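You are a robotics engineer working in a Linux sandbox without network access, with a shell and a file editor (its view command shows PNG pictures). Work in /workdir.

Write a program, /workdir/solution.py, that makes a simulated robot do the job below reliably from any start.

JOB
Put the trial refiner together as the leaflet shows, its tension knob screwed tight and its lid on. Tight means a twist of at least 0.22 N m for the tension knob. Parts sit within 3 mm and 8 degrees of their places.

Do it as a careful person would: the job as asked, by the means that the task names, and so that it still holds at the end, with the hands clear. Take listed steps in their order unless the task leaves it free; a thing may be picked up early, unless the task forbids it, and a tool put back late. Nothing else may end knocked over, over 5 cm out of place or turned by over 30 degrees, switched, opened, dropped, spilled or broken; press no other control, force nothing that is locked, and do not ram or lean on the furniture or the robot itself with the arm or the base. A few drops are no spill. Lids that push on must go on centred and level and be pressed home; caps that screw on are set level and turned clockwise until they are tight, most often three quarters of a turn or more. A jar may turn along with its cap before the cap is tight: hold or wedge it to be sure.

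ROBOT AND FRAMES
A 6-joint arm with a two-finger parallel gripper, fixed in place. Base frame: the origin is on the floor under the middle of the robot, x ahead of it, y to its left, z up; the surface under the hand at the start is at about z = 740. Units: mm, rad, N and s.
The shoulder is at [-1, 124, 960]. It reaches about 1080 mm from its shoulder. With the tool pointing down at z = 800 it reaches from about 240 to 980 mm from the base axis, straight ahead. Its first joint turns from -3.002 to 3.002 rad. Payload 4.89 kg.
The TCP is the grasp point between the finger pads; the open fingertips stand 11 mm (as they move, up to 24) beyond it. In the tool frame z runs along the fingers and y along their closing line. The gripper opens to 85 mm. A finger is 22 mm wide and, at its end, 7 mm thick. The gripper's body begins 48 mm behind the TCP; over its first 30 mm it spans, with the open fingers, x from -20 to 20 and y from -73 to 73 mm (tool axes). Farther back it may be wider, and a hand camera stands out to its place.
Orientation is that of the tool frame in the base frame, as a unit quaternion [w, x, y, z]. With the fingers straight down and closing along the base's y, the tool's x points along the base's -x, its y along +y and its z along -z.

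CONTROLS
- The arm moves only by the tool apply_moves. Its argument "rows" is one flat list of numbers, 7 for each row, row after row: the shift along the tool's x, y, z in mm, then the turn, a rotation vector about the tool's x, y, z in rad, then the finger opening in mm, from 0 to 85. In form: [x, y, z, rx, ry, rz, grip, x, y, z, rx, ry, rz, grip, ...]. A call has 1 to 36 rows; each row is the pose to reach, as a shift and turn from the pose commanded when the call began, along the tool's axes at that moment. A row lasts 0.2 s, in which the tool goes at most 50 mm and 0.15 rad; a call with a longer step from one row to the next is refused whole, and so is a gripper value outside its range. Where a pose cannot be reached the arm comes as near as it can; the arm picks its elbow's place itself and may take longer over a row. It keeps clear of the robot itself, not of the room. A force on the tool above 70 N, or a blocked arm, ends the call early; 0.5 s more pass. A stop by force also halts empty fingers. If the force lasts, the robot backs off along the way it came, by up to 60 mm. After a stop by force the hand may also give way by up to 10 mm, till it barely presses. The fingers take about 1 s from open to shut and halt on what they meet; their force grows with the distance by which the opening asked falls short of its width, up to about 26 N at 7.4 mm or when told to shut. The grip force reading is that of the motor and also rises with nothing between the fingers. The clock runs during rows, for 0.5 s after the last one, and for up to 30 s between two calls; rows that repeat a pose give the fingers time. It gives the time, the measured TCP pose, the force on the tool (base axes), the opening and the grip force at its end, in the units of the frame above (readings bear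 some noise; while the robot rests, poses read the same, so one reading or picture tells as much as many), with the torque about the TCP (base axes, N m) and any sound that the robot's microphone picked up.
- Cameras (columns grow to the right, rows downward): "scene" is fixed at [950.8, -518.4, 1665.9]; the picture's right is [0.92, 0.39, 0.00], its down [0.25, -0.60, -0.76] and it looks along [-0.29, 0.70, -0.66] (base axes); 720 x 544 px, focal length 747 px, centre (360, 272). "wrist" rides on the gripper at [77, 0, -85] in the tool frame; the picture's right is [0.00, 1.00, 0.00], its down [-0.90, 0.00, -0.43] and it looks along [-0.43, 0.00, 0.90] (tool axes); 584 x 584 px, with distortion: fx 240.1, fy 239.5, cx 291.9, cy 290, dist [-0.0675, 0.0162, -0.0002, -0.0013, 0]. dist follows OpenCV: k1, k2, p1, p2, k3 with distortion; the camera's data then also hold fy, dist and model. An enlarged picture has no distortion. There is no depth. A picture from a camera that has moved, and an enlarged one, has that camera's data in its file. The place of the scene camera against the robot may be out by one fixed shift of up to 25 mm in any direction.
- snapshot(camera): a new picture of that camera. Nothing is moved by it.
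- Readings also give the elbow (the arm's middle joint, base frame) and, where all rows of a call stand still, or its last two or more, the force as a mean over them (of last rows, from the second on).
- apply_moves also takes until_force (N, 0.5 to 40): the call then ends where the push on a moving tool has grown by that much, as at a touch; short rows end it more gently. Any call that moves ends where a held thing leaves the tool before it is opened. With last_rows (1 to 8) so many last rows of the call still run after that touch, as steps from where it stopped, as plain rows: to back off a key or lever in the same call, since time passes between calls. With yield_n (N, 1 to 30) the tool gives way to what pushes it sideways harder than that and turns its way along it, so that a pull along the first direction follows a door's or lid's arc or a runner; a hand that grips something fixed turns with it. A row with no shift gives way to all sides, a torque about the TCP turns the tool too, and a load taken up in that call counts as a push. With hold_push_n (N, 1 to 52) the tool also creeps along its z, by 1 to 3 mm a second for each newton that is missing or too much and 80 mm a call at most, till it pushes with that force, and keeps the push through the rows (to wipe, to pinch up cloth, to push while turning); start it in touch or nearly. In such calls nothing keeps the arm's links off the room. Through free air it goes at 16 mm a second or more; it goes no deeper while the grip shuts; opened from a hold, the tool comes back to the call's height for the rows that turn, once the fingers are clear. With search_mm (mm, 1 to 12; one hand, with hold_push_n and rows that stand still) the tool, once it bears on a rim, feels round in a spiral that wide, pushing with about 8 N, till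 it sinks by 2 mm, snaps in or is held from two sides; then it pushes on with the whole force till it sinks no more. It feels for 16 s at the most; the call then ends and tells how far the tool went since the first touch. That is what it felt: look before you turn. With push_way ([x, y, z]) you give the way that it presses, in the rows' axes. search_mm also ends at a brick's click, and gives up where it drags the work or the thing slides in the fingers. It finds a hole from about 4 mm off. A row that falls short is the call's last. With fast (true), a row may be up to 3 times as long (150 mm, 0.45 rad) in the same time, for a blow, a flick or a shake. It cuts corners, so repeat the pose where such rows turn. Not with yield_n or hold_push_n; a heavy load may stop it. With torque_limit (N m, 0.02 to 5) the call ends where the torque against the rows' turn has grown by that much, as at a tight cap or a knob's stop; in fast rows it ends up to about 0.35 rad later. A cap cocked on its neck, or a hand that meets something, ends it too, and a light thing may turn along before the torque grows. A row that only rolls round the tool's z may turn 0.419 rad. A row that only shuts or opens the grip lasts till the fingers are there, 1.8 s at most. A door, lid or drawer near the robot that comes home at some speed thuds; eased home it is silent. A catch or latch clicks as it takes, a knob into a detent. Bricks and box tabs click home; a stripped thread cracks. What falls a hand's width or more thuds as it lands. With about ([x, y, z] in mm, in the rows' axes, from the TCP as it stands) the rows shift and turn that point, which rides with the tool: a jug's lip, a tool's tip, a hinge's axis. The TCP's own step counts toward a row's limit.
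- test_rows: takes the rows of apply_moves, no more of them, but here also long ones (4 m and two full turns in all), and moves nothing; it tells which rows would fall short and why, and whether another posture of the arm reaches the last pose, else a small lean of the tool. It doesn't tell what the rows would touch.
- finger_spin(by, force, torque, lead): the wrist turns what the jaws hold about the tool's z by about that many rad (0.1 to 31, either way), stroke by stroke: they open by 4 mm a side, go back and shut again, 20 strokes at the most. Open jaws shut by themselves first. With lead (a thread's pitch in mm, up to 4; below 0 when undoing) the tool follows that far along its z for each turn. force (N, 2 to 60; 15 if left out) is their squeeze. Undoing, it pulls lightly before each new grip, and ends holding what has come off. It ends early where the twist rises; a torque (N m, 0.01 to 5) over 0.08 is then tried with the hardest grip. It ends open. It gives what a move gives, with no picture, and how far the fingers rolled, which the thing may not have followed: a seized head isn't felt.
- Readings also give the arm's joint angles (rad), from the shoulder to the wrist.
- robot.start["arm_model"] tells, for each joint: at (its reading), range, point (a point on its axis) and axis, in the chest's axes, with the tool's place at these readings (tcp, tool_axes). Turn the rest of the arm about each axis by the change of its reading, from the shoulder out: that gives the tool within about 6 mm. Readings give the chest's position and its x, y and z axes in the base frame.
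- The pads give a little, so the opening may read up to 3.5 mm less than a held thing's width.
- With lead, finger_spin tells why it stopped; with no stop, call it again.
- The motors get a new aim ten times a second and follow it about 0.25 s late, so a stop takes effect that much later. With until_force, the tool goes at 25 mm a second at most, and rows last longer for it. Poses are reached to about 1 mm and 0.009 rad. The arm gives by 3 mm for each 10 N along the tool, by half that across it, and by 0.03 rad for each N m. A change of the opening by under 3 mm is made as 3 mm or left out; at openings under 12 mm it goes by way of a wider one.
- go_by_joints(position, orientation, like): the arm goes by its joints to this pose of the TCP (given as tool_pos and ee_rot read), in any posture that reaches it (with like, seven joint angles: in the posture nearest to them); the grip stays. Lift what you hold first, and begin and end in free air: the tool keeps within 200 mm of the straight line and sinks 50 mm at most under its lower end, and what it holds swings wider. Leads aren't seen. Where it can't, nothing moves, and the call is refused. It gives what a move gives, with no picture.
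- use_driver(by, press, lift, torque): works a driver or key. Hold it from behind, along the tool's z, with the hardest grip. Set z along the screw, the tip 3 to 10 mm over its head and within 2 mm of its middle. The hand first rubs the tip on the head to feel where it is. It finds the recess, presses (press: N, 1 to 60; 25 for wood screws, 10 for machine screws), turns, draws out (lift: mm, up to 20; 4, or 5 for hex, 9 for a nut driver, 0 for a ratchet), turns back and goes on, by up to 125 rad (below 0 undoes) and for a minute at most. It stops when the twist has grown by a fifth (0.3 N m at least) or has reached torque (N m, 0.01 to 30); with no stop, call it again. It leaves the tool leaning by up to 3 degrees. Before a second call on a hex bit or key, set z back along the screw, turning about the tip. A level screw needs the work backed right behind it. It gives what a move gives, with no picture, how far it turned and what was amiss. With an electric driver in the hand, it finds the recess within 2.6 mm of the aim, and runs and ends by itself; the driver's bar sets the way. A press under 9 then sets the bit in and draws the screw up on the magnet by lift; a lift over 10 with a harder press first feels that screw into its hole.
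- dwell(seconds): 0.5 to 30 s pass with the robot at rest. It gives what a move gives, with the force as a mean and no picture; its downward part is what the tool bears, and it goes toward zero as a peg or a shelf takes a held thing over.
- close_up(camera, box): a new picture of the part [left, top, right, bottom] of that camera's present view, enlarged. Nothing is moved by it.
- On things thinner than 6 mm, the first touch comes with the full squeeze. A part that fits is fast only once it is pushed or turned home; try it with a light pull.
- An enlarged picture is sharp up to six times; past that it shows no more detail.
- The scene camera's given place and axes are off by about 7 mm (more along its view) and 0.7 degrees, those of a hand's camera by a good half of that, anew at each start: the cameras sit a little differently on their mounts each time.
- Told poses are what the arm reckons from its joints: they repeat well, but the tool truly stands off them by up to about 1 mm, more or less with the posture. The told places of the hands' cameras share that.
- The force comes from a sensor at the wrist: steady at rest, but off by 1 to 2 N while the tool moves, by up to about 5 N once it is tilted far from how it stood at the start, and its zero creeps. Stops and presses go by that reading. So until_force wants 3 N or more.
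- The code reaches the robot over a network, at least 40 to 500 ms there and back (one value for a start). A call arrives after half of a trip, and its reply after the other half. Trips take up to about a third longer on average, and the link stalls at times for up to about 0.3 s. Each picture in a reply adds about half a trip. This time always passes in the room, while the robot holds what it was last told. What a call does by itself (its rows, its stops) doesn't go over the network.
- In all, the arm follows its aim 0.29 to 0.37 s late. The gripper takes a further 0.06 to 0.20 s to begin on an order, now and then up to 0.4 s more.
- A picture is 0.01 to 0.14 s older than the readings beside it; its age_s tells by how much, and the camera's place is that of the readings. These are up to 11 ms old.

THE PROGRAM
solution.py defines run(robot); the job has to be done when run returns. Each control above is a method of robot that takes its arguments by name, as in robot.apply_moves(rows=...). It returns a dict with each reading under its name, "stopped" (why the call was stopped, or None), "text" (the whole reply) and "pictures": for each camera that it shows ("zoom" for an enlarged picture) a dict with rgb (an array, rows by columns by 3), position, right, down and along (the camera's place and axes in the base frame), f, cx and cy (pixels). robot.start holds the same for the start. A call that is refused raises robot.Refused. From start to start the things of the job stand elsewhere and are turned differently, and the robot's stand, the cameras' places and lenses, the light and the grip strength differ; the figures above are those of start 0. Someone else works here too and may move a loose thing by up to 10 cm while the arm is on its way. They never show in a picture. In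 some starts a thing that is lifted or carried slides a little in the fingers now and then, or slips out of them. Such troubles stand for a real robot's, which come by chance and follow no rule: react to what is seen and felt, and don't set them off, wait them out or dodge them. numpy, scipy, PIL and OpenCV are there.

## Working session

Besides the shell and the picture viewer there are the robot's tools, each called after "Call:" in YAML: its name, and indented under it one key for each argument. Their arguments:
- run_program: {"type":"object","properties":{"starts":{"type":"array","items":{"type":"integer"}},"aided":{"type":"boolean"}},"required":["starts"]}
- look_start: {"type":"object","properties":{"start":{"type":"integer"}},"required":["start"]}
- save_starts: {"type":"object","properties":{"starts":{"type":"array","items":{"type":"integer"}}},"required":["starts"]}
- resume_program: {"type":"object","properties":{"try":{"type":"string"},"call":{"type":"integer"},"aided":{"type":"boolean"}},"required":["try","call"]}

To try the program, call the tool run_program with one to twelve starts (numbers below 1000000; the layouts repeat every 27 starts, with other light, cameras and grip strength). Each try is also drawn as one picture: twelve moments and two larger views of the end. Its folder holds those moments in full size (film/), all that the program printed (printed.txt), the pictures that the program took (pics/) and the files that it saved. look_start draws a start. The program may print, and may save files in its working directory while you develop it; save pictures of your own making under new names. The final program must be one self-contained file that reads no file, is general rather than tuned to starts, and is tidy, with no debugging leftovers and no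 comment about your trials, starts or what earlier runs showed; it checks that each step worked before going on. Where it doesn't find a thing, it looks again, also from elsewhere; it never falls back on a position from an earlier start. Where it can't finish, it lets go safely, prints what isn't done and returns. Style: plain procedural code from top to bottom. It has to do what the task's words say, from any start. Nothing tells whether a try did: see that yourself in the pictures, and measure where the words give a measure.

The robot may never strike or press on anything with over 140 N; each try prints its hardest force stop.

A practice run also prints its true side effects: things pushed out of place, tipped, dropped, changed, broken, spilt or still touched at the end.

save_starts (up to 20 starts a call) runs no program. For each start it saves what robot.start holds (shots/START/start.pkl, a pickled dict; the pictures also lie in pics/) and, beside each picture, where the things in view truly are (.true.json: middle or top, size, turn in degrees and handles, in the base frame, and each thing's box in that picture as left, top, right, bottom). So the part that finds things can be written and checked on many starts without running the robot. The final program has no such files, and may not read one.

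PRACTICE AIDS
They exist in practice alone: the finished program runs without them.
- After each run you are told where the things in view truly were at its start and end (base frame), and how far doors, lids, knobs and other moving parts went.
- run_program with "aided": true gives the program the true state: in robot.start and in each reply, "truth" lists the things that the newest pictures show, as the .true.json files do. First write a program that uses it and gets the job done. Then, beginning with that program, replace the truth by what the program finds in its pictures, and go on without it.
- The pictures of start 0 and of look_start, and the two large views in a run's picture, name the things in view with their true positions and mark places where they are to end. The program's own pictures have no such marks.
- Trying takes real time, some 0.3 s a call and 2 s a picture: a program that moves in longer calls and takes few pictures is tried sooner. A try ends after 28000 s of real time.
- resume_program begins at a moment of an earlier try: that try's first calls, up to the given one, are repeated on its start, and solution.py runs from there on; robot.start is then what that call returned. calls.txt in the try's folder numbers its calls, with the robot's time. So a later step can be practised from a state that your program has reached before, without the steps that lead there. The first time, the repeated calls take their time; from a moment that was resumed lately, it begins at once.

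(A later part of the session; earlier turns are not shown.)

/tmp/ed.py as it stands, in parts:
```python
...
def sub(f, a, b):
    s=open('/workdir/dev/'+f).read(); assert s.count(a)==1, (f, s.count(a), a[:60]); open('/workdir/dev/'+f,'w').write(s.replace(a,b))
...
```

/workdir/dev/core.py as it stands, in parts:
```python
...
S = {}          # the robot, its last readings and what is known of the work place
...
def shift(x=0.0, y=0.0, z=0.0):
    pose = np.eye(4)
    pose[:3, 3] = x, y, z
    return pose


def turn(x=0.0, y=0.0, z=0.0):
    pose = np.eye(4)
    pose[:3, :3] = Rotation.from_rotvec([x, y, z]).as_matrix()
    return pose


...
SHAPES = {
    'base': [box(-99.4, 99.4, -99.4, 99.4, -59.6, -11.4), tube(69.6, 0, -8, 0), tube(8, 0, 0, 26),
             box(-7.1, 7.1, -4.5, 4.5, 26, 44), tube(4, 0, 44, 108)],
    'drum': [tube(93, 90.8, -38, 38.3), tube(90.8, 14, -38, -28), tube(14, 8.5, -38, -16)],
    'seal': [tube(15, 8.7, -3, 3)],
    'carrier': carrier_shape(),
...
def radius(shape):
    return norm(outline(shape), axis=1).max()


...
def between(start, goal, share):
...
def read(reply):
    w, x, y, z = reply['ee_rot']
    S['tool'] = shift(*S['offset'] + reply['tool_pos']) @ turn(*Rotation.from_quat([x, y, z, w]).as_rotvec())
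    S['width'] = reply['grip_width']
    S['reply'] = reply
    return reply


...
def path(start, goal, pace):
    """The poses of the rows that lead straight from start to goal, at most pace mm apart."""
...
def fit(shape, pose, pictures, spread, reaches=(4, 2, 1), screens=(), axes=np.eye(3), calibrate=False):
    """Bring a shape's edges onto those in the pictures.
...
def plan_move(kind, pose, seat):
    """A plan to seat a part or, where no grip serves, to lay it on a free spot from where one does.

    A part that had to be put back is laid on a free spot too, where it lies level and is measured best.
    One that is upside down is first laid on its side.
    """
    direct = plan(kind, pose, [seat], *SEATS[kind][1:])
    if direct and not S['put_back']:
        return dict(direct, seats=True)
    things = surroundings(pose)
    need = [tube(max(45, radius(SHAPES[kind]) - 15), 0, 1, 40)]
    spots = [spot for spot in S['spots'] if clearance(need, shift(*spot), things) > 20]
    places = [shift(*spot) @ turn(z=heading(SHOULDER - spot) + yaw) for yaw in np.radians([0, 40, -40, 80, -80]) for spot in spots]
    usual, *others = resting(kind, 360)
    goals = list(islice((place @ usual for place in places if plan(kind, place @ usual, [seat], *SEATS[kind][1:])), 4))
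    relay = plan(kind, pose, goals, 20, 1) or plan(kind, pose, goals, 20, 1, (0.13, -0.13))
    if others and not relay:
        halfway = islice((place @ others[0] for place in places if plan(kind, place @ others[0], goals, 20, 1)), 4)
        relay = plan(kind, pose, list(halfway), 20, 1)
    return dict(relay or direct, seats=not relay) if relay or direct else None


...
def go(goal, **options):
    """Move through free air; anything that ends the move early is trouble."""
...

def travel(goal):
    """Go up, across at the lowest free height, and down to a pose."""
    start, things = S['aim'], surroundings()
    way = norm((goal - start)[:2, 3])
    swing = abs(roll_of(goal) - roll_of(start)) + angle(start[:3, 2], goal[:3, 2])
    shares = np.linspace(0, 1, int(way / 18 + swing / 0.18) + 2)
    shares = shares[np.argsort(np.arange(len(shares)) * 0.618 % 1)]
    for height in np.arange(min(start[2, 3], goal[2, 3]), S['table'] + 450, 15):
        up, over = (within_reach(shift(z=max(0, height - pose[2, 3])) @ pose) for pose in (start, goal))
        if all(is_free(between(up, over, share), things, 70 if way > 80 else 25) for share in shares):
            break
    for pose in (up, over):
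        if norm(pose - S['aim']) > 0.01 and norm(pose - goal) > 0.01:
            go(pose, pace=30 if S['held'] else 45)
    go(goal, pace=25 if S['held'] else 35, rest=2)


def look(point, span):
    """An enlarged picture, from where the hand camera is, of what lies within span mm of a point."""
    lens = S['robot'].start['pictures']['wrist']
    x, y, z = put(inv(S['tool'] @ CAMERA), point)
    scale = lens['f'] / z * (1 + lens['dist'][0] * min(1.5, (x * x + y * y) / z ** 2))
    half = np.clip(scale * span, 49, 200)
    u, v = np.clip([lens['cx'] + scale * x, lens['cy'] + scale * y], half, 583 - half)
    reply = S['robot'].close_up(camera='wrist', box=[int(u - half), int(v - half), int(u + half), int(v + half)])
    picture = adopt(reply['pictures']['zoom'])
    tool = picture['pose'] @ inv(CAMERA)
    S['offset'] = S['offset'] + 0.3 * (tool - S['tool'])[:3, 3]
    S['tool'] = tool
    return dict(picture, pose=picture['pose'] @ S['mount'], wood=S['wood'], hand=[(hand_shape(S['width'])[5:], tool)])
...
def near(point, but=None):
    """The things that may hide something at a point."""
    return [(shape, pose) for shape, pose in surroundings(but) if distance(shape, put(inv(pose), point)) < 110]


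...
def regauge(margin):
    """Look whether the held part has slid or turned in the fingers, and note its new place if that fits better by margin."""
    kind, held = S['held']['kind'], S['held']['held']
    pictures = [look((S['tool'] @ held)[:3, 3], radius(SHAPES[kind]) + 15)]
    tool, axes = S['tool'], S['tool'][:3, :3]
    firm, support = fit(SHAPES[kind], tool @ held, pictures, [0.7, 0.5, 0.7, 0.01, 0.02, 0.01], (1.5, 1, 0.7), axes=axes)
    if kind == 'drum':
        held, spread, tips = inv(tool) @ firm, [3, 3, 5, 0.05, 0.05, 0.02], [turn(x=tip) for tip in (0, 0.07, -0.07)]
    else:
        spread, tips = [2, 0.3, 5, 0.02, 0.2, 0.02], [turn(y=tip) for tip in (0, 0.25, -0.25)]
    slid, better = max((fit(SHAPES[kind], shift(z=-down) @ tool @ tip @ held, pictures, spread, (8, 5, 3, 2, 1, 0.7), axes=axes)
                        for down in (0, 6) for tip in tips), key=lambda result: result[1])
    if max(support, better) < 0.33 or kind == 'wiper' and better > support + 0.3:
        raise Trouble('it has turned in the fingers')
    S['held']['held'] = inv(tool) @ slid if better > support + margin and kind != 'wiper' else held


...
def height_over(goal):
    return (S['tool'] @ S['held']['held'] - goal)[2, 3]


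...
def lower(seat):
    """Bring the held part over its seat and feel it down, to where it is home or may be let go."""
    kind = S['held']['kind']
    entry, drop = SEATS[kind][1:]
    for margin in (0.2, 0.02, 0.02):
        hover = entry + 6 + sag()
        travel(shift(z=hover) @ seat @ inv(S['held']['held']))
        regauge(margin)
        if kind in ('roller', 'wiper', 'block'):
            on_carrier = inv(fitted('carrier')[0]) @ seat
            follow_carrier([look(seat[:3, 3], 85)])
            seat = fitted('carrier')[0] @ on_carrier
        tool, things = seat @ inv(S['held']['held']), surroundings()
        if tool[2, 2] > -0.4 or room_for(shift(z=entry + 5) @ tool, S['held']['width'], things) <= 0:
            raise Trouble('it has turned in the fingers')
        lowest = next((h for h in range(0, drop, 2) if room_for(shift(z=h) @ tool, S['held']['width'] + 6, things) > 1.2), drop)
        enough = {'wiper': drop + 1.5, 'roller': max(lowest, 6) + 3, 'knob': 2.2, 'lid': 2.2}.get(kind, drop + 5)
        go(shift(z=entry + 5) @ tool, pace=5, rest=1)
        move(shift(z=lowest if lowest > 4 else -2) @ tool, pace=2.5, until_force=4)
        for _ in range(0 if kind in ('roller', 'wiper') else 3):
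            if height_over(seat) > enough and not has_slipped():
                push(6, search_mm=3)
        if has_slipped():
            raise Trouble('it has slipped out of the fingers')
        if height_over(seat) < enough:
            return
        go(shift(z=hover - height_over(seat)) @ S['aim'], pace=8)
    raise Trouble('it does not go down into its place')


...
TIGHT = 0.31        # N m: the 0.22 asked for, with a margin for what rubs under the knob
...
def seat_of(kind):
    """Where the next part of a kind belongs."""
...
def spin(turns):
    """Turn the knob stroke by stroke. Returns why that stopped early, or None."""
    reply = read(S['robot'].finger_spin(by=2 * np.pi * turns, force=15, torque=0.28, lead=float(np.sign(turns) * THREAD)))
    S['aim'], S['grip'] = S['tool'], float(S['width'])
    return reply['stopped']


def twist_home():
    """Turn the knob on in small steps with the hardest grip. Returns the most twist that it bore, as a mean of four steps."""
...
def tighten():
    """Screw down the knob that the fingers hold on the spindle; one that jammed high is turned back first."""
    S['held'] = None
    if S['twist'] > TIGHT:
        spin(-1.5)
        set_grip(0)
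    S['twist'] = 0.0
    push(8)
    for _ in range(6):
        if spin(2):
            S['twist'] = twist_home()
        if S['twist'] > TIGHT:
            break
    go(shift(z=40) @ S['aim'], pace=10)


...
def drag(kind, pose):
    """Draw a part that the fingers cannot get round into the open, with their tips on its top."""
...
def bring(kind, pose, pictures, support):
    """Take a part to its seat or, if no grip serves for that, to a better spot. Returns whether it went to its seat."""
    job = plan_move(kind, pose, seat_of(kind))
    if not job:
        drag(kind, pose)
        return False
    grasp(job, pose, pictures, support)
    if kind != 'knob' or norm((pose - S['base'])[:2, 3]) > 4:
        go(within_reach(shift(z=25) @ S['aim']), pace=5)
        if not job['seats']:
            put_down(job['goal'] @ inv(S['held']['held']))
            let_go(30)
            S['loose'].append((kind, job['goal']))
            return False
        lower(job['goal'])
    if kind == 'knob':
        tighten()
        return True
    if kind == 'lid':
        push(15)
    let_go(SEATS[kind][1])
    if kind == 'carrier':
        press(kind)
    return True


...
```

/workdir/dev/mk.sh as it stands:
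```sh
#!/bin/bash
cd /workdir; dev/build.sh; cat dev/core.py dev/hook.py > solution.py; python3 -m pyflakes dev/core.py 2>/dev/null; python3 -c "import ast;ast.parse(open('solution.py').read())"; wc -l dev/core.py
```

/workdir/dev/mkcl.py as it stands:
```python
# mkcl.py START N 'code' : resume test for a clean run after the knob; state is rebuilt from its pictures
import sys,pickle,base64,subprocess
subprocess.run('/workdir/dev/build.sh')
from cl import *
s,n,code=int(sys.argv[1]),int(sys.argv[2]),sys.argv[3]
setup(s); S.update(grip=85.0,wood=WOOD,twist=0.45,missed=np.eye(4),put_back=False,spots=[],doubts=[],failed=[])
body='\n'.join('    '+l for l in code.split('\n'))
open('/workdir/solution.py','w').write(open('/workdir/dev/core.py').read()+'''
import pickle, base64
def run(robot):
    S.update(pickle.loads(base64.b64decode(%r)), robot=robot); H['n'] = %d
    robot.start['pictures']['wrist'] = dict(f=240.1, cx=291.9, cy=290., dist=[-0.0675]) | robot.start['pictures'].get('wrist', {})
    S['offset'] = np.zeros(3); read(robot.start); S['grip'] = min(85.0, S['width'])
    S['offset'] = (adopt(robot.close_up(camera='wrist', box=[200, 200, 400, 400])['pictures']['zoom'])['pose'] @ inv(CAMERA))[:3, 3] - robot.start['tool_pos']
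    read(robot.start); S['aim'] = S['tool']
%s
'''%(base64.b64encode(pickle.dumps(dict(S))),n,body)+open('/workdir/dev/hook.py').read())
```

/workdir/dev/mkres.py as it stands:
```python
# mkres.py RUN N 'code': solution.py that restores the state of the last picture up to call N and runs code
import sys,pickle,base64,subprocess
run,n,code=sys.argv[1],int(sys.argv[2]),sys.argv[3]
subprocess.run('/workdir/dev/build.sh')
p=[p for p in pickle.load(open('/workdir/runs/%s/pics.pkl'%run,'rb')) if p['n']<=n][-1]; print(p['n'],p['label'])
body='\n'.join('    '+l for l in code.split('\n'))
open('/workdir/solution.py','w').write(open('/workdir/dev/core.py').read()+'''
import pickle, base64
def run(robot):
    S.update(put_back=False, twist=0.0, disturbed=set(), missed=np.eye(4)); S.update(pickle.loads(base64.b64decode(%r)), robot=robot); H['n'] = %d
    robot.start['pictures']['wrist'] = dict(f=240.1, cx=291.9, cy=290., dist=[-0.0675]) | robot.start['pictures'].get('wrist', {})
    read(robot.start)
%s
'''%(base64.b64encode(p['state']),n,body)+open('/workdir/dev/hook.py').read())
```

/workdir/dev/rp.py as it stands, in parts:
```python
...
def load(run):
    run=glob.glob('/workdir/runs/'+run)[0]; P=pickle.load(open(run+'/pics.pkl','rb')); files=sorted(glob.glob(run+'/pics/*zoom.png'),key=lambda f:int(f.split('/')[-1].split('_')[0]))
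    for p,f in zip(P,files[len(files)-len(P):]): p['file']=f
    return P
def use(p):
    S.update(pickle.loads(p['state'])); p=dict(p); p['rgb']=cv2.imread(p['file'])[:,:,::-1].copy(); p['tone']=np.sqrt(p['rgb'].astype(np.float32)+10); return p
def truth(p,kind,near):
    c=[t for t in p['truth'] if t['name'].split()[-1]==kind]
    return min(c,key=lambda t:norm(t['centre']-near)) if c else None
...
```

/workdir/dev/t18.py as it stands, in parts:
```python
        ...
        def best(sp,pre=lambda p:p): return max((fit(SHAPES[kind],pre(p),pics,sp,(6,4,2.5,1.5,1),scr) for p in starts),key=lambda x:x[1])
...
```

```bash
cd /workdir
python3 - <<'EOF'
import glob,re,collections
import numpy as np
D=collections.defaultdict(list)
for f in sorted(glob.glob('/workdir/runs/0[3-4]*/log.txt')):
    n=int(f.split('/')[-2][:3])
    if n<33: continue
    for l in open(f):
        m=re.search(r'(\w+) measured ([\d.]+) err \[([^\]]*)\] dyaw (\S+) tilt (\d+)/(\d+)',l)
        if m:
            e=np.linalg.norm(np.array(m.group(3).split(),float)); k=m.group(1); a,b=int(m.group(5)),int(m.group(6))
            dt=min(abs(a-b),abs(180-a-b)) if k!='roller' else abs(abs(90-a)-b)
            D[k].append((float(m.group(2)),e,dt,f.split('/')[-2]))
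for k,v in D.items():
    s=np.array([x[0] for x in v]); bad=[x for x in v if x[1]>3.5 or x[2]>12]; good=np.array([x[0] for x in v if not(x[1]>3.5 or x[2]>12)])
    print(k,len(v),'good support min/5%%/median %.2f %.2f %.2f'%(good.min(),*np.percentile(good,[5,50])),'| bad:',['%.2f e%.0f t%d %s'%(x[0],x[1],x[2],x[3][:3]+x[3][9:]) for x in bad][:9])
EOF
sed -n '/^ 419/,/^ 475/p' runs/049_start277/log.txt | cut -c1-200
cat > dev/t_hand.py <<'EOF'
from rp import *
from multiprocessing import Pool
import os
def one(run):
    out=[]
    for p in load(run):
        if p['label']!='regauge': continue
        st=pickle.loads(p['state']); kind=st['held']['kind']
        if kind not in('knob','collar','spring','block','seal'): continue
        q=use(p); held=S['held']['held']; tool=S['tool']; axes=tool[:3,:3]
        firm,sup=fit(SHAPES[kind],tool@held,[q],[0.7,0.5,0.7,0.01,0.02,0.01],(1.5,1,0.7),axes=axes)
        t=truth(p,kind,(tool@held)[:3,3]); e=norm(t['centre']-(tool@held)[:3,3]) if t else -1
        out.append((kind,round(sup,2),round(e,1),t and t['tilt'],run))
    return out
if __name__=='__main__':
    runs=[os.path.basename(r) for pat in('037','038','043','049') for r in sorted(glob.glob('/workdir/runs/%s_*'%pat))]
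    with Pool(6) as P: R=sum(P.map(one,runs),[])
    for kind in('seal','block','spring','collar','knob'):
        v=sorted([r for r in R if r[0]==kind],key=lambda r:r[1]); print(kind,len(v),'median',v[len(v)//2][1],[(float(r[1]),float(r[2]),r[3],r[4][:3]+r[4][9:]) for r in v[:6]])
EOF
cd dev; python3 t_hand.py
```

```text
drum 46 good support min/5%/median 0.54 0.57 0.67 | bad: []
seal 55 good support min/5%/median 0.65 0.68 0.78 | bad: []
carrier 61 good support min/5%/median 0.56 0.66 0.82 | bad: ['0.35 e6 t3 033174']
roller 157 good support min/5%/median 0.54 0.56 0.65 | bad: ['0.69 e2 t35 033170', '0.58 e1 t68 033170', '0.46 e4 t1 036175', '0.80 e1 t33 036175', '0.68 e2 t87 037204', '0.36 e55 t119 037207', '0.61 e1 t118 037207', '0.72 e1 t33 038175', '0.46 e8 t49 038175']
wiper 115 good support min/5%/median 0.55 0.66 0.78 | bad: ['0.71 e4 t4 043235']
block 52 good support min/5%/median 0.56 0.62 0.79 | bad: ['0.78 e197 t0 033164']
spring 56 good support min/5%/median 0.49 0.56 0.69 | bad: []
collar 45 good support min/5%/median 0.64 0.66 0.83 | bad: []
knob 66 good support min/5%/median 0.59 0.69 0.94 | bad: ['0.43 e4 t32 049277']
lid 42 good support min/5%/median 0.35 0.40 0.55 | bad: []
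 419 1074 knob measured 0.43 err [ 2.7 -0.9 -2.4] dyaw 1 tilt 0/32 moved 0
 419 1074   plan seats=1 cost 0.0 lean 0
 425 1090   picked 34.4
 430 1100   in hand [0. 0. 0.] [0. 0. 0.] err [ 4.4 -1.5 -2.5] dyaw -0 tilt 0/31
 432 1102    stop apply_moves stopped in row 7: guard [868.3, 7.3, 954.9] [-1.3, 0.6, 0.1] 34.4
 433 1105    stop apply_moves stopped in row 8: it sank and bears again, or is held from two sides [864.8, 9.1, 947.9] [-0.7, -0.1, 0.5] 34.4
 433 1108   pushed 138.3 {'search_mm': 3} [-0.7, -0.1, 0.5]
 433 1108   lowered to -3.9
 434 1111   pushed 138.3 {} [-1.1, 0.2, 6.9]
 435 1111    stop finger_spin the grip shut on nothing [870.4, 11.6, 942.7] [-0.8, -0.4, -0.2] 0.0
 474 1189   twist 0.00
 474 1189   readings 0.03 0.03 0.02 0.02 0.01 0.03 0.03 0.00 0.00 0.02 0.00 0.00 0.03 0.01 0.00 0.03 0.03 0.03 0.03 0.01 0.01 0.02 0.00 0.01 0.00 0.00 0.00 0.02 0.00 0.02 0.01 0.01 0.01 0.00 0.01 0.01
 475 1189    stop finger_spin the jaws are shut, and hold nothing [870.4, 11.9, 942.9] [-0.8, 0.0, 0.3] 0.0
seal 34 median 0.92 [(0.8799999952316284, 1.1, 0, '043233'), (0.8899999856948853, 1.3, 0, '037192'), (0.8999999761581421, 1.6, 0, '037183'), (0.8999999761581421, 0.6, 0, '038218'), (0.8999999761581421, 0.8, 0, '038227'), (0.8999999761581421, 2.6, 0, '043238')]
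block 30 median 0.91 [(0.44999998807907104, 2.0, 0, '037183'), (0.6000000238418579, 3.3, 0, '049292'), (0.7300000190734863, 3.3, 180, '038229'), (0.7400000095367432, 3.4, 0, '049281'), (0.800000011920929, 2.6, 0, '037204'), (0.800000011920929, 4.0, 0, '049302')]
spring 30 median 0.91 [(0.6499999761581421, 1.6, 2, '038229'), (0.800000011920929, 0.9, 0, '038169'), (0.8600000143051147, 0.8, 1, '038218'), (0.8600000143051147, 1.2, 0, '049286'), (0.8799999952316284, 1.2, 0, '037188'), (0.8799999952316284, 1.1, 0, '043233')]
collar 30 median 0.99 [(0.9599999785423279, 1.2, 0, '037201'), (0.9700000286102295, 1.4, 0, '037183'), (0.9700000286102295, 1.1, 0, '043235'), (0.9800000190734863, 2.2, 0, '037192'), (0.9800000190734863, 1.6, 1, '037195'), (0.9800000190734863, 1.2, 0, '037198')]
knob 30 median 0.78 [(0.27000001072883606, 5.2, 31, '049277'), (0.4399999976158142, 2.8, 0, '038229'), (0.6899999976158142, 0.3, 0, '038218'), (0.699999988079071, 2.0, 1, '037212'), (0.7200000286102295, 0.9, 0, '037190'), (0.7300000190734863, 1.1, 0, '043236')]
```

```bash
cd /workdir; python3 - <<'EOF'
import glob,re
v=[]
for f in sorted(glob.glob('/workdir/runs/0[34]*/log.txt')):
    if int(f.split('/')[-2][:3])<33: continue
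    kind=None
    for l in open(f):
        m=re.search(r'(\w+) measured',l); kind=m.group(1) if m else kind
        if 'lowered to' in l and kind=='knob': v.append(float(l.split()[-1]))
print(sorted(v))
EOF
cat > dev/t_hand2.py <<'EOF'
from rp import *
import core
from multiprocessing import Pool
import os
def one(run):
    out=[]
    for p in load(run):
        if p['label']!='regauge': continue
        st=pickle.loads(p['state']); kind=st['held']['kind']
        if kind not in('knob','collar','spring','block'): continue
        q=use(p); held=S['held']['held']; tool=S['tool']; axes=tool[:3,:3]
        firm,sup=fit(SHAPES[kind],tool@held,[q],[0.7,0.5,0.7,0.01,0.02,0.01],(1.5,1,0.7),axes=axes)
        if sup>0.75: continue
        b=max(fit(SHAPES[kind],shift(z=-d)@tool@turn(y=t)@held,[q],[2,0.3,5,0.02,0.2,0.02],(8,5,3,2,1,0.7),axes=axes)[1] for d in(0,6) for t in(0,.25,-.25))
        out.append('%s %s firm %.2f best %.2f'%(run,kind,sup,b))
    return out
if __name__=='__main__':
    runs=[os.path.basename(r) for pat in('037','038','043','049') for r in sorted(glob.glob('/workdir/runs/%s_*'%pat))]
    with Pool(6) as P: print('\n'.join(sum(P.map(one,runs),[])))
EOF
cd dev; python3 t_hand2.py; grep -n "put_back" p4_plan.py p5_task.py; grep -ln "def travel" p*.py; cat build.sh
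```

```text
[-3.9, -0.4, -0.2, -0.2, -0.1, 0.0, -0.0, -0.0, -0.0, 0.0, 0.1, 0.1, 0.1, 0.1, 0.1, 0.1, 0.1, 0.1, 0.1, 0.1, 0.1, 0.2, 0.2, 0.2, 0.2, 0.3, 0.3, 0.3, 0.3, 0.3, 0.3, 0.3, 0.3, 0.4, 0.4]
037_start183 block firm 0.45 best 0.78
037_start190 knob firm 0.72 best 0.75
037_start204 knob firm 0.74 best 0.79
037_start212 knob firm 0.70 best 0.72
038_start218 knob firm 0.69 best 0.73
038_start229 block firm 0.73 best 0.88
038_start229 spring firm 0.65 best 0.98
038_start229 knob firm 0.44 best 0.85
043_start233 knob firm 0.75 best 0.73
043_start236 knob firm 0.73 best 0.77
043_start245 knob firm 0.74 best 0.80
049_start277 knob firm 0.27 best 0.42
049_start281 block firm 0.74 best 0.91
049_start292 block firm 0.60 best 0.83
p4_plan.py:119:    if direct and not S['put_back']:
p5_task.py:305:    S['held'], S['put_back'] = dict(kind=kind, width=job['width'], held=held, taken_at=take), False
p5_task.py:401:        held['width'], S['put_back'] = S['width'], True
p5_task.py:604:             missed=np.eye(4), put_back=False, fixtures=[], fitted=[], loose=[], spots=[], doubts=[], failed=[], disturbed=set())
p5_old.py
p5_task.py
p5_v2.py
p5_v4.py
#!/bin/bash
cd /workdir; cat dev/p1_geometry.py dev/p2_motion.py dev/p3a_fit.py dev/p3b_find.py dev/p3c_place.py dev/p4_plan.py dev/p5_task.py 2>/dev/null > dev/core.py
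```

```bash
cd /workdir; python3 - <<'EOF'
exec(open('/tmp/ed.py').read())
# travel split, low carrying
sub('p5_task.py','''def travel(goal):
    """Go up, across at the lowest free height, and down to a pose."""
''','''def cross(goal):
    """Go up, and across at the lowest free height until the hand is over a pose."""
''')
sub('p5_task.py','''            go(pose, pace=30 if S['held'] else 45)
    go(goal, pace=25 if S['held'] else 35, rest=2)
''','''            go(pose, pace=30 if S['held'] else 45)


def travel(goal):
    cross(goal)
    go(goal, pace=25 if S['held'] else 35, rest=2)


def carry(goal):
    """Travel with the held part to a pose over the refiner, staying low until the base is near."""
    way, last = norm((S['aim'] - S['base'])[:2, 3]), 165 + radius(SHAPES[S['held']['kind']])
    if way > last + 80:
        foot = between(S['aim'], goal, 1 - last / way)
        cross(shift(z=(S['aim'] - foot)[2, 3]) @ foot)
    travel(goal)
''')
sub('p5_task.py',"        travel(shift(z=hover) @ seat @ inv(S['held']['held']))\n","        carry(shift(z=hover) @ seat @ inv(S['held']['held']))\n")
# stricter checks
sub('p5_task.py',"    if max(support, better) < 0.33 or kind == 'wiper' and better > support + 0.3:\n",
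"    least = 0.55 if kind in ('block', 'spring', 'collar', 'knob') else 0.33\n    if max(support, better) < least or kind == 'wiper' and better > support + 0.3:\n")
sub('p5_task.py','''        if height_over(seat) < enough:
            return
''','''        beside_spindle = kind == 'knob' and height_over(seat) < -enough
        if height_over(seat) < enough and not beside_spindle:
            return
''')
sub('p5_task.py','''        if spin(2):
            S['twist'] = twist_home()
        if S['twist'] > TIGHT:
            break
''','''        if spin(2) and S['width'] > 20:
            S['twist'] = twist_home()
        if S['twist'] > TIGHT or S['width'] < 20:
            break
''')
# relay
sub('p4_plan.py',"    if direct and not S['put_back']:","    if direct and not S['unsure']:")
sub('p4_plan.py',"    A part that had to be put back is laid on a free spot too, where it lies level and is measured best.",
                 "    A part whose pose is unsure is laid on a free spot too, where it lies level and is measured best.")
sub('p5_task.py',"S['held'], S['put_back'] =","S['held'], S['unsure'] =")
sub('p5_task.py',"held['width'], S['put_back'] =","held['width'], S['unsure'] =")
sub('p5_task.py',"put_back=False","unsure=False")
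sub('p5_task.py','''    job = plan_move(kind, pose, seat_of(kind))
    if not job:
        drag(kind, pose)
''','''    on_free_spot = any(norm((pose[:3, 3] - spot)[:2]) < 20 for spot in S['spots'])
    if support < 0.5 and kind != 'lid' and not on_free_spot:
        S['unsure'] = True
    job = plan_move(kind, pose, seat_of(kind))
    if not job:
        drag(kind, pose)
''')
EOF
dev/build.sh; diff dev/core_v10.py dev/core.py; sed -i 's/put_back=False/unsure=False/' dev/mkres.py dev/mkcl.py; cat dev/hook_drop.py; grep -n "def travel" -B22 dev/core.py | head -40
```

```text
770c770
<     A part that had to be put back is laid on a free spot too, where it lies level and is measured best.
---
>     A part whose pose is unsure is laid on a free spot too, where it lies level and is measured best.
774c774
<     if direct and not S['put_back']:
---
>     if direct and not S['unsure']:
844,845c844,845
< def travel(goal):
<     """Go up, across at the lowest free height, and down to a pose."""
---
> def cross(goal):
>     """Go up, and across at the lowest free height until the hand is over a pose."""
857a858,861
> 
> 
> def travel(goal):
>     cross(goal)
860a865,873
> def carry(goal):
>     """Travel with the held part to a pose over the refiner, staying low until the base is near."""
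>     way, last = norm((S['aim'] - S['base'])[:2, 3]), 165 + radius(SHAPES[S['held']['kind']])
>     if way > last + 80:
>         foot = between(S['aim'], goal, 1 - last / way)
>         cross(shift(z=(S['aim'] - foot)[2, 3]) @ foot)
>     travel(goal)
> 
> 
1116c1129
<     S['held'], S['put_back'] = dict(kind=kind, width=job['width'], held=held, taken_at=take), False
---
>     S['held'], S['unsure'] = dict(kind=kind, width=job['width'], held=held, taken_at=take), False
1133c1146,1147
<     if max(support, better) < 0.33 or kind == 'wiper' and better > support + 0.3:
---
>     least = 0.55 if kind in ('block', 'spring', 'collar', 'knob') else 0.33
>     if max(support, better) < least or kind == 'wiper' and better > support + 0.3:
1170c1184
<         travel(shift(z=hover) @ seat @ inv(S['held']['held']))
---
>         carry(shift(z=hover) @ seat @ inv(S['held']['held']))
1188c1202,1203
<         if height_over(seat) < enough:
---
>         beside_spindle = kind == 'knob' and height_over(seat) < -enough
>         if height_over(seat) < enough and not beside_spindle:
1212c1227
<         held['width'], S['put_back'] = S['width'], True
---
>         held['width'], S['unsure'] = S['width'], True
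1300c1315
<         if spin(2):
---
>         if spin(2) and S['width'] > 20:
1302c1317
<         if S['twist'] > TIGHT:
---
>         if S['twist'] > TIGHT or S['width'] < 20:
1347a1363,1365
>     on_free_spot = any(norm((pose[:3, 3] - spot)[:2]) < 20 for spot in S['spots'])
>     if support < 0.5 and kind != 'lid' and not on_free_spot:
>         S['unsure'] = True
1415c1433
<              missed=np.eye(4), put_back=False, fixtures=[], fitted=[], loose=[], spots=[], doubts=[], failed=[], disturbed=set())
---
>              missed=np.eye(4), unsure=False, fixtures=[], fitted=[], loose=[], spots=[], doubts=[], failed=[], disturbed=set())

import random
_lower = lower
def lower(seat):
    kind = S['held']['kind']
    if 'drops' not in H:
        H['rng'] = R = random.Random(int(abs(S['base'][0, 3]) * 1000))
        H['drops'] = R.sample(['knob', 'spring', 'block'], 2) + R.sample(['seal', 'collar', 'wiper', 'roller', 'carrier', 'lid', 'drum'], 2)
        note('DROPS', H['drops'])
    if kind in H['drops']:
        H['drops'].remove(kind)
        goal = shift(z=SEATS[kind][1] + 16) @ seat @ inv(S['held']['held'])
        start = within_reach(shift(z=goal[2, 3] - S['aim'][2, 3]) @ S['aim'])
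        far = 150 + radius(SHAPES[kind])
        shares = [s for s in np.linspace(0, .9, 10) if s == 0 or norm((between(start, goal, s) @ S['held']['held'] - seat)[:2, 3]) > far]
        travel(shift(x=36, z=-50) @ goal if kind == 'seal' else between(start, goal, H['rng'].choice(shares)))
        g = S['grip']; set_grip(S['width'] + 12); set_grip(g)
        raise Trouble('FORCED DROP')
    _lower(seat)
_measure = measure
def measure(kind, guess):
    r = _measure(kind, guess)
    if not r: note('   truth', [(t['centre'], t['tilt']) for t in H['truth'] if t['name'].endswith(kind)], 'guess', guess[:3, 3])
    return r
_bring = bring
def bring(kind, pose, pictures, support):
    if 'drags' not in H:
        H['drags'] = random.Random(int(abs(S['base'][1, 3]) * 1000)).sample(['wiper', 'block', 'collar', 'seal', 'roller', 'spring', 'knob'], 2)
    if kind in H['drags'] and not is_over_refiner(pose):
        H['drags'].remove(kind); note('FORCED DRAG', kind); drag(kind, pose); return False
    return _bring(kind, pose, pictures, support)
838-        bodies.append((SHAPES[S['held']['kind']], shift(z=-sag()) @ tool @ S['held']['held']))
839-    return wrist_clearance(tool, things) > 10 and all(
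840-        put(pose, outline(shape))[:, 2].min() > S['table'] + floor and clearance(shape, pose, things) > 11
841-        for shape, pose in bodies)
842-
843-
844-def cross(goal):
845-    """Go up, and across at the lowest free height until the hand is over a pose."""
846-    start, things = S['aim'], surroundings()
847-    way = norm((goal - start)[:2, 3])
848-    swing = abs(roll_of(goal) - roll_of(start)) + angle(start[:3, 2], goal[:3, 2])
849-    shares = np.linspace(0, 1, int(way / 18 + swing / 0.18) + 2)
850-    shares = shares[np.argsort(np.arange(len(shares)) * 0.618 % 1)]
851-    for height in np.arange(min(start[2, 3], goal[2, 3]), S['table'] + 450, 15):
852-        up, over = (within_reach(shift(z=max(0, height - pose[2, 3])) @ pose) for pose in (start, goal))
853-        if all(is_free(between(up, over, share), things, 70 if way > 80 else 25) for share in shares):
854-            break
855-    for pose in (up, over):
856-        if norm(pose - S['aim']) > 0.01 and norm(pose - goal) > 0.01:
857-            go(pose, pace=30 if S['held'] else 45)
858-
859-
860:def travel(goal):
```

```bash
cd /workdir; dev/mk.sh; cp dev/core.py dev/core_v11.py
```

```text
1447 dev/core.py
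```

Call:
run_program:
  starts: [303,304,305,306,317,319,321,323]
  aided: true

```text
start 303: the program ran to its end; ended at 1182 s after 413 calls; force stops 0; side effects: none; picture: runs/050_start303/film.png
truly, at the start (base frame, mm): trial refiner base middle [509.0, 460.0, 829.0], turned -44.0 degrees; refiner drum middle [239.0, 599.0, 778.0], turned -45.0 degrees; spindle seal middle [191.0, 815.0, 743.0], turned -73.0 degrees; stone carrier middle [619.0, 271.0, 749.0], turned -48.0 degrees; granite roller middle [767.0, 178.0, 770.0], turned -160.0 degrees; drum wiper middle [699.0, 596.0, 746.0], turned -119.0 degrees; granite roller middle [792.0, 64.0, 770.0], turned 78.0 degrees; drum wiper middle [885.0, 148.0, 746.0], turned 104.0 degrees; pressure block middle [971.0, 252.0, 747.0], turned -38.0 degrees; tension spring middle [225.0, 759.0, 753.0], turned -55.0 degrees; spring collar middle [704.0, 135.0, 744.0], turned -156.0 degrees; drum lid middle [440.0, 733.0, 754.0], turned -123.0 degrees; tension knob middle [306.0, 814.0, 755.0], turned 174.0 degrees
truly, at the end (base frame, mm): trial refiner base middle [509.0, 460.0, 829.0], turned -44.0 degrees; refiner drum middle [509.0, 459.0, 848.0], turned -59.0 degrees; spindle seal middle [509.0, 460.0, 835.0], turned -118.0 degrees; stone carrier middle [509.0, 460.0, 847.0], turned -44.0 degrees; granite roller middle [542.0, 428.0, 850.0], turned 135.0 degrees; drum wiper middle [550.0, 503.0, 848.0], turned 135.0 degrees; granite roller middle [477.0, 492.0, 850.0], turned -44.0 degrees; drum wiper middle [468.0, 417.0, 848.0], turned -44.0 degrees; pressure block middle [510.0, 460.0, 862.0], turned -47.0 degrees; tension spring middle [508.0, 460.0, 882.0],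 turned -101.0 degrees; spring collar middle [508.0, 460.0, 899.0], turned -129.0 degrees; drum lid middle [509.0, 460.0, 894.0], turned -162.0 degrees; tension knob middle [509.0, 460.0, 918.0], turned 89.0 degrees; draining board middle [778.0, 368.0, 752.0], turned -45.0 degrees
All parts are fitted; the knob bore a twist of 0.44 N m.

start 304: the program ran to its end; ended at 1101 s after 403 calls; force stops 0; side effects: none; picture: runs/050_start304/film.png
truly, at the start (base frame, mm): trial refiner base middle [869.0, 7.0, 829.0], turned 95.0 degrees; refiner drum middle [657.0, 237.0, 778.0], turned 180.0 degrees; spindle seal middle [673.0, 395.0, 743.0], turned 56.0 degrees; stone carrier middle [656.0, -180.0, 749.0], turned 171.0 degrees; granite roller middle [1024.0, -450.0, 770.0], turned -148.0 degrees; drum wiper middle [961.0, -180.0, 746.0], turned -110.0 degrees; granite roller middle [1027.0, -332.0, 770.0], turned -84.0 degrees; drum wiper middle [586.0, -342.0, 746.0], turned 172.0 degrees; pressure block middle [657.0, -361.0, 747.0], turned -109.0 degrees; tension spring middle [759.0, 360.0, 753.0], turned 37.0 degrees; spring collar middle [814.0, -518.0, 744.0], turned -123.0 degrees; drum lid middle [893.0, 313.0, 754.0], turned 98.0 degrees; tension knob middle [643.0, 505.0, 755.0], turned -175.0 degrees
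truly, at the end (base frame, mm): trial refiner base middle [869.0, 7.0, 829.0], turned 95.0 degrees; refiner drum middle [868.0, 7.0, 848.0], turned 170.0 degrees; spindle seal middle [869.0, 8.0, 835.0], turned 30.0 degrees; stone carrier middle [869.0, 7.0, 847.0], turned 95.0 degrees; granite roller middle [865.0, 53.0, 850.0], turned 94.0 degrees; drum wiper middle [812.0, 2.0, 848.0], turned -85.0 degrees; granite roller middle [873.0, -38.0, 850.0], turned -86.0 degrees; drum wiper middle [927.0, 12.0, 848.0], turned -85.0 degrees; pressure block middle [869.0, 7.0, 863.0], turned -85.0 degrees; tension spring middle [869.0, 8.0, 882.0], turned 11.0 degrees; spring collar middle [868.0, 7.0, 899.0], turned -88.0 degrees; drum lid middle [869.0, 8.0, 894.0], turned 73.0 degrees; tension knob middle [869.0, 7.0, 918.0], turned 138.0 degrees; leaflet middle [1153.0, 3.0, 873.0], turned -97.0 degrees; draining board middle [860.0, -290.0, 752.0], turned -90.0 degrees
The carrier: it is not where it was measured.
All parts are fitted; the knob bore a twist of 0.42 N m.

start 305: the program ran to its end; ended at 1272 s after 397 calls; force stops 0; side effects: none; picture: runs/050_start305/film.png
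truly, at the start (base frame, mm): trial refiner base middle [483.0, -384.0, 829.0], turned -45.0 degrees; refiner drum middle [554.0, -119.0, 778.0], turned -130.0 degrees; spindle seal middle [619.0, 55.0, 743.0], turned 144.0 degrees; stone carrier middle [226.0, -419.0, 749.0], turned -135.0 degrees; granite roller middle [107.0, -486.0, 770.0], turned 49.0 degrees; drum wiper middle [401.0, -686.0, 746.0], turned -156.0 degrees; granite roller middle [207.0, -745.0, 770.0], turned 39.0 degrees; drum wiper middle [234.0, -613.0, 752.0], turned -9.0 degrees; pressure block middle [148.0, -595.0, 747.0], turned -22.0 degrees; tension spring middle [707.0, -83.0, 753.0], turned -118.0 degrees; spring collar middle [76.0, -606.0, 744.0], turned 82.0 degrees; drum lid middle [689.0, -293.0, 754.0], turned 135.0 degrees; tension knob middle [894.0, -221.0, 755.0], turned 160.0 degrees
truly, at the end (base frame, mm): trial refiner base middle [483.0, -384.0, 829.0], turned -46.0 degrees; refiner drum middle [483.0, -384.0, 848.0], turned -146.0 degrees; spindle seal middle [483.0, -384.0, 835.0], turned 93.0 degrees; stone carrier middle [484.0, -384.0, 847.0], turned -46.0 degrees; granite roller middle [454.0, -352.0, 850.0], turned 134.0 degrees; drum wiper middle [442.0, -425.0, 848.0], turned -46.0 degrees; granite roller middle [516.0, -417.0, 850.0], turned -46.0 degrees; drum wiper middle [527.0, -343.0, 848.0], turned -47.0 degrees; pressure block middle [482.0, -384.0, 863.0], turned -47.0 degrees; tension spring middle [483.0, -385.0, 882.0], turned -176.0 degrees; spring collar middle [483.0, -384.0, 899.0], turned 125.0 degrees; drum lid middle [482.0, -385.0, 894.0], turned 116.0 degrees; tension knob middle [483.0, -384.0, 918.0], turned 59.0 degrees;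 leaflet middle [705.0, -628.0, 873.0], turned -142.0 degrees; draining board middle [332.0, -601.0, 752.0], turned -135.0 degrees
The roller: it is not where it was measured.
All parts are fitted; the knob bore a twist of 0.43 N m.

start 306: the program ran to its end; ended at 1185 s after 429 calls; force stops 0; side effects: none; picture: runs/050_start306/film.png
truly, at the start (base frame, mm): trial refiner base middle [516.0, 526.0, 829.0], turned -39.0 degrees; refiner drum middle [305.0, 628.0, 778.0], turned -134.0 degrees; stone carrier middle [573.0, 241.0, 749.0], turned -109.0 degrees; granite roller middle [677.0, 609.0, 770.0], turned -158.0 degrees; drum wiper middle [838.0, 444.0, 746.0], turned -137.0 degrees; granite roller middle [767.0, 31.0, 770.0], turned 149.0 degrees; drum wiper middle [750.0, 535.0, 746.0], turned 153.0 degrees; pressure block middle [792.0, 143.0, 747.0], turned 2.0 degrees; spring collar middle [658.0, 367.0, 744.0], turned -40.0 degrees; drum lid middle [495.0, 881.0, 754.0], turned 57.0 degrees; tension knob middle [306.0, 909.0, 755.0], turned 12.0 degrees
truly, at the end (base frame, mm): trial refiner base middle [516.0, 526.0, 829.0], turned -39.0 degrees; refiner drum middle [516.0, 526.0, 848.0], turned -143.0 degrees; spindle seal middle [516.0, 526.0, 835.0], turned 145.0 degrees; stone carrier middle [516.0, 526.0, 847.0], turned 141.0 degrees; granite roller middle [551.0, 497.0, 850.0], turned -41.0 degrees; drum wiper middle [553.0, 571.0, 848.0], turned 140.0 degrees; granite roller middle [482.0, 554.0, 850.0], turned 140.0 degrees; drum wiper middle [479.0, 480.0, 848.0], turned 142.0 degrees; pressure block middle [516.0, 525.0, 862.0], turned -42.0 degrees; tension spring middle [516.0, 526.0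, 882.0], turned 38.0 degrees; spring collar middle [515.0, 525.0, 899.0], turned -22.0 degrees; drum lid middle [516.0, 526.0, 894.0], turned 49.0 degrees; tension knob middle [516.0, 526.0, 918.0], turned -85.0 degrees; leaflet middle [831.0, 702.0, 873.0], turned -47.0 degrees; draining board middle [778.0, 368.0, 752.0], turned -45.0 degrees
All parts are fitted; the knob bore a twist of 0.45 N m.

start 317: the program ran to its end; ended at 1177 s after 402 calls; force stops 0; side effects: none; picture: runs/050_start317/film.png
truly, at the start (base frame, mm): trial refiner base middle [531.0, -456.0, 829.0], turned 134.0 degrees; refiner drum middle [666.0, -281.0, 778.0], turned -129.0 degrees; spindle seal middle [943.0, -374.0, 743.0], turned -157.0 degrees; stone carrier middle [308.0, -596.0, 749.0], turned -57.0 degrees; granite roller middle [208.0, -810.0, 770.0], turned 122.0 degrees; drum wiper middle [142.0, -692.0, 746.0], turned 159.0 degrees; granite roller middle [488.0, -884.0, 770.0], turned -166.0 degrees; drum wiper middle [323.0, -779.0, 753.0], turned 55.0 degrees; pressure block middle [238.0, -713.0, 747.0], turned 135.0 degrees; tension spring middle [903.0, -187.0, 753.0], turned 22.0 degrees; spring collar middle [277.0, -877.0, 744.0], turned 96.0 degrees; drum lid middle [825.0, -491.0, 754.0], turned -136.0 degrees; tension knob middle [757.0, -142.0, 755.0], turned -10.0 degrees
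truly, at the end (base frame, mm): trial refiner base middle [531.0, -456.0, 829.0], turned 134.0 degrees; refiner drum middle [531.0, -456.0, 848.0], turned -145.0 degrees; spindle seal middle [532.0, -456.0, 835.0], turned 177.0 degrees; stone carrier middle [531.0, -457.0, 847.0], turned -46.0 degrees; granite roller middle [563.0, -489.0, 850.0], turned 133.0 degrees; drum wiper middle [488.0, -498.0, 848.0], turned 135.0 degrees; granite roller middle [501.0, -425.0, 850.0], turned 134.0 degrees; drum wiper middle [573.0, -415.0, 848.0], turned -46.0 degrees; pressure block middle [531.0, -457.0, 863.0], turned 134.0 degrees; tension spring middle [531.0, -455.0, 883.0], turned -36.0 degrees; spring collar middle [531.0, -456.0, 900.0], turned 126.0 degrees; drum lid middle [533.0, -456.0, 894.0], turned -164.0 degrees; tension knob middle [531.0, -456.0, 919.0], turned -32.0 degrees; draining board middle [432.0, -719.0, 752.0], turned -132.0 degrees
All parts are fitted; the knob bore a twist of 0.43 N m.

start 319: the program ran to its end; ended at 1060 s after 395 calls; force stops 0; side effects: none; picture: runs/050_start319/film.png
truly, at the start (base frame, mm): trial refiner base middle [591.0, 441.0, 829.0], turned -51.0 degrees; refiner drum middle [347.0, 556.0, 778.0], turned -137.0 degrees; spindle seal middle [245.0, 755.0, 743.0], turned 135.0 degrees; stone carrier middle [800.0, 3.0, 749.0], turned -136.0 degrees; granite roller middle [707.0, 276.0, 770.0], turned 93.0 degrees; drum wiper middle [735.0, 529.0, 746.0], turned 128.0 degrees; granite roller middle [1002.0, 363.0, 770.0], turned 62.0 degrees; drum wiper middle [632.0, 124.0, 746.0], turned -148.0 degrees; pressure block middle [728.0, 114.0, 747.0], turned 24.0 degrees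; tension spring middle [236.0, 678.0, 753.0], turned -114.0 degrees; spring collar middle [607.0, 215.0, 744.0], turned -54.0 degrees; drum lid middle [520.0, 682.0, 754.0], turned -45.0 degrees; tension knob middle [377.0, 759.0, 755.0], turned -143.0 degrees
truly, at the end (base frame, mm): trial refiner base middle [591.0, 441.0, 829.0], turned -51.0 degrees; refiner drum middle [590.0, 441.0, 848.0], turned -158.0 degrees; spindle seal middle [590.0, 442.0, 835.0], turned 96.0 degrees; stone carrier middle [591.0, 441.0, 847.0], turned 129.0 degrees; granite roller middle [619.0, 406.0, 850.0], turned -53.0 degrees; drum wiper middle [637.0, 479.0, 848.0], turned -51.0 degrees; granite roller middle [563.0, 476.0, 850.0], turned -53.0 degrees; drum wiper middle [545.0, 405.0, 848.0], turned -50.0 degrees; pressure block middle [590.0, 441.0, 863.0], turned -51.0 degrees; tension spring middle [590.0, 442.0, 882.0], turned -150.0 degrees; spring collar middle [590.0, 441.0, 899.0], turned -43.0 degrees; drum lid middle [590.0, 441.0, 894.0], turned -67.0 degrees; tension knob middle [591.0, 441.0, 918.0], turned 171.0 degrees; leaflet middle [885.0, 624.0, 873.0], turned -45.0 degrees; draining board middle [848.0, 297.0, 752.0], turned -45.0 degrees
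All parts are fitted; the knob bore a twist of 0.45 N m.

start 321: the program ran to its end; ended at 1086 s after 401 calls; force stops 0; side effects: none; picture: runs/050_start321/film.png
truly, at the start (base frame, mm): trial refiner base middle [376.0, 441.0, 829.0], turned 135.0 degrees; refiner drum middle [202.0, 614.0, 778.0], turned -47.0 degrees; spindle seal middle [34.0, 743.0, 743.0], turned -123.0 degrees; stone carrier middle [545.0, 310.0, 749.0], turned -125.0 degrees; granite roller middle [454.0, 636.0, 770.0], turned 87.0 degrees; drum wiper middle [641.0, 206.0, 746.0], turned -90.0 degrees; granite roller middle [867.0, 328.0, 770.0], turned 123.0 degrees; drum wiper middle [681.0, 121.0, 746.0], turned -97.0 degrees; pressure block middle [695.0, 529.0, 747.0], turned -51.0 degrees; tension spring middle [123.0, 863.0, 753.0], turned 140.0 degrees; spring collar middle [630.0, 73.0, 744.0], turned 22.0 degrees; drum lid middle [321.0, 834.0, 754.0], turned 138.0 degrees; tension knob middle [-10.0, 779.0, 755.0], turned 18.0 degrees
truly, at the end (base frame, mm): trial refiner base middle [376.0, 441.0, 829.0], turned 135.0 degrees; refiner drum middle [377.0, 441.0, 848.0], turned -79.0 degrees; spindle seal middle [377.0, 441.0, 835.0], turned -158.0 degrees; stone carrier middle [376.0, 441.0, 847.0], turned 135.0 degrees; granite roller middle [345.0, 473.0, 850.0], turned 133.0 degrees; drum wiper middle [334.0, 400.0, 848.0], turned -45.0 degrees; granite roller middle [408.0, 410.0, 850.0], turned 133.0 degrees; drum wiper middle [418.0, 483.0, 848.0], turned -45.0 degrees; pressure block middle [376.0, 441.0, 863.0], turned -45.0 degrees; tension spring middle [376.0, 440.0, 882.0], turned 110.0 degrees; spring collar middle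 [376.0, 440.0, 899.0], turned 66.0 degrees; drum lid middle [377.0, 442.0, 894.0], turned 122.0 degrees; tension knob middle [376.0, 441.0, 918.0], turned -62.0 degrees; draining board middle [672.0, 403.0, 752.0], turned -45.0 degrees
The drum: it is not where it was measured.
All parts are fitted; the knob bore a twist of 0.45 N m.

start 323: the program ran to its end; ended at 1137 s after 423 calls; force stops 0; side effects: none; picture: runs/050_start323/film.png
truly, at the start (base frame, mm): trial refiner base middle [484.0, 343.0, 829.0], turned -48.0 degrees; refiner drum middle [238.0, 417.0, 778.0], turned -50.0 degrees; spindle seal middle [259.0, 644.0, 743.0], turned -17.0 degrees; stone carrier middle [564.0, 89.0, 749.0], turned -31.0 degrees; granite roller middle [658.0, 390.0, 770.0], turned 148.0 degrees; drum wiper middle [704.0, -62.0, 750.0], turned 154.0 degrees; granite roller middle [894.0, 295.0, 770.0], turned 128.0 degrees; drum wiper middle [747.0, 34.0, 746.0], turned 119.0 degrees; pressure block middle [848.0, -8.0, 747.0], turned -55.0 degrees; tension spring middle [308.0, 676.0, 753.0], turned -138.0 degrees; spring collar middle [694.0, -51.0, 744.0], turned -94.0 degrees; drum lid middle [397.0, 572.0, 754.0], turned -43.0 degrees; tension knob middle [53.0, 560.0, 755.0], turned 122.0 degrees; draining board middle [742.0, 191.0, 752.0], turned -45.0 degrees
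truly, at the end (base frame, mm): trial refiner base middle [484.0, 343.0, 829.0], turned -48.0 degrees; refiner drum middle [483.0, 343.0, 848.0], turned -68.0 degrees; spindle seal middle [484.0, 343.0, 835.0], turned -43.0 degrees; stone carrier middle [483.0, 344.0, 847.0], turned -48.0 degrees; granite roller middle [513.0, 310.0, 850.0], turned 130.0 degrees; drum wiper middle [528.0, 384.0, 848.0], turned -48.0 degrees; granite roller middle [453.0, 377.0, 850.0], turned 130.0 degrees; drum wiper middle [441.0, 305.0, 848.0], turned -47.0 degrees; pressure block middle [484.0, 344.0, 862.0], turned -50.0 degrees; tension spring middle [483.0, 343.0, 882.0], turned -178.0 degrees; spring collar middle [483.0, 343.0, 899.0], turned -54.0 degrees; drum lid middle [484.0, 344.0, 894.0], turned -59.0 degrees; tension knob middle [484.0, 343.0, 918.0], turned 28.0 degrees; leaflet middle [723.0, 621.0, 873.0], turned -48.0 degrees; draining board middle [742.0, 191.0, 752.0], turned -45.0 degrees
The spring: it has slipped out of the fingers.
All parts are fitted; the knob bore a twist of 0.43 N m.
```

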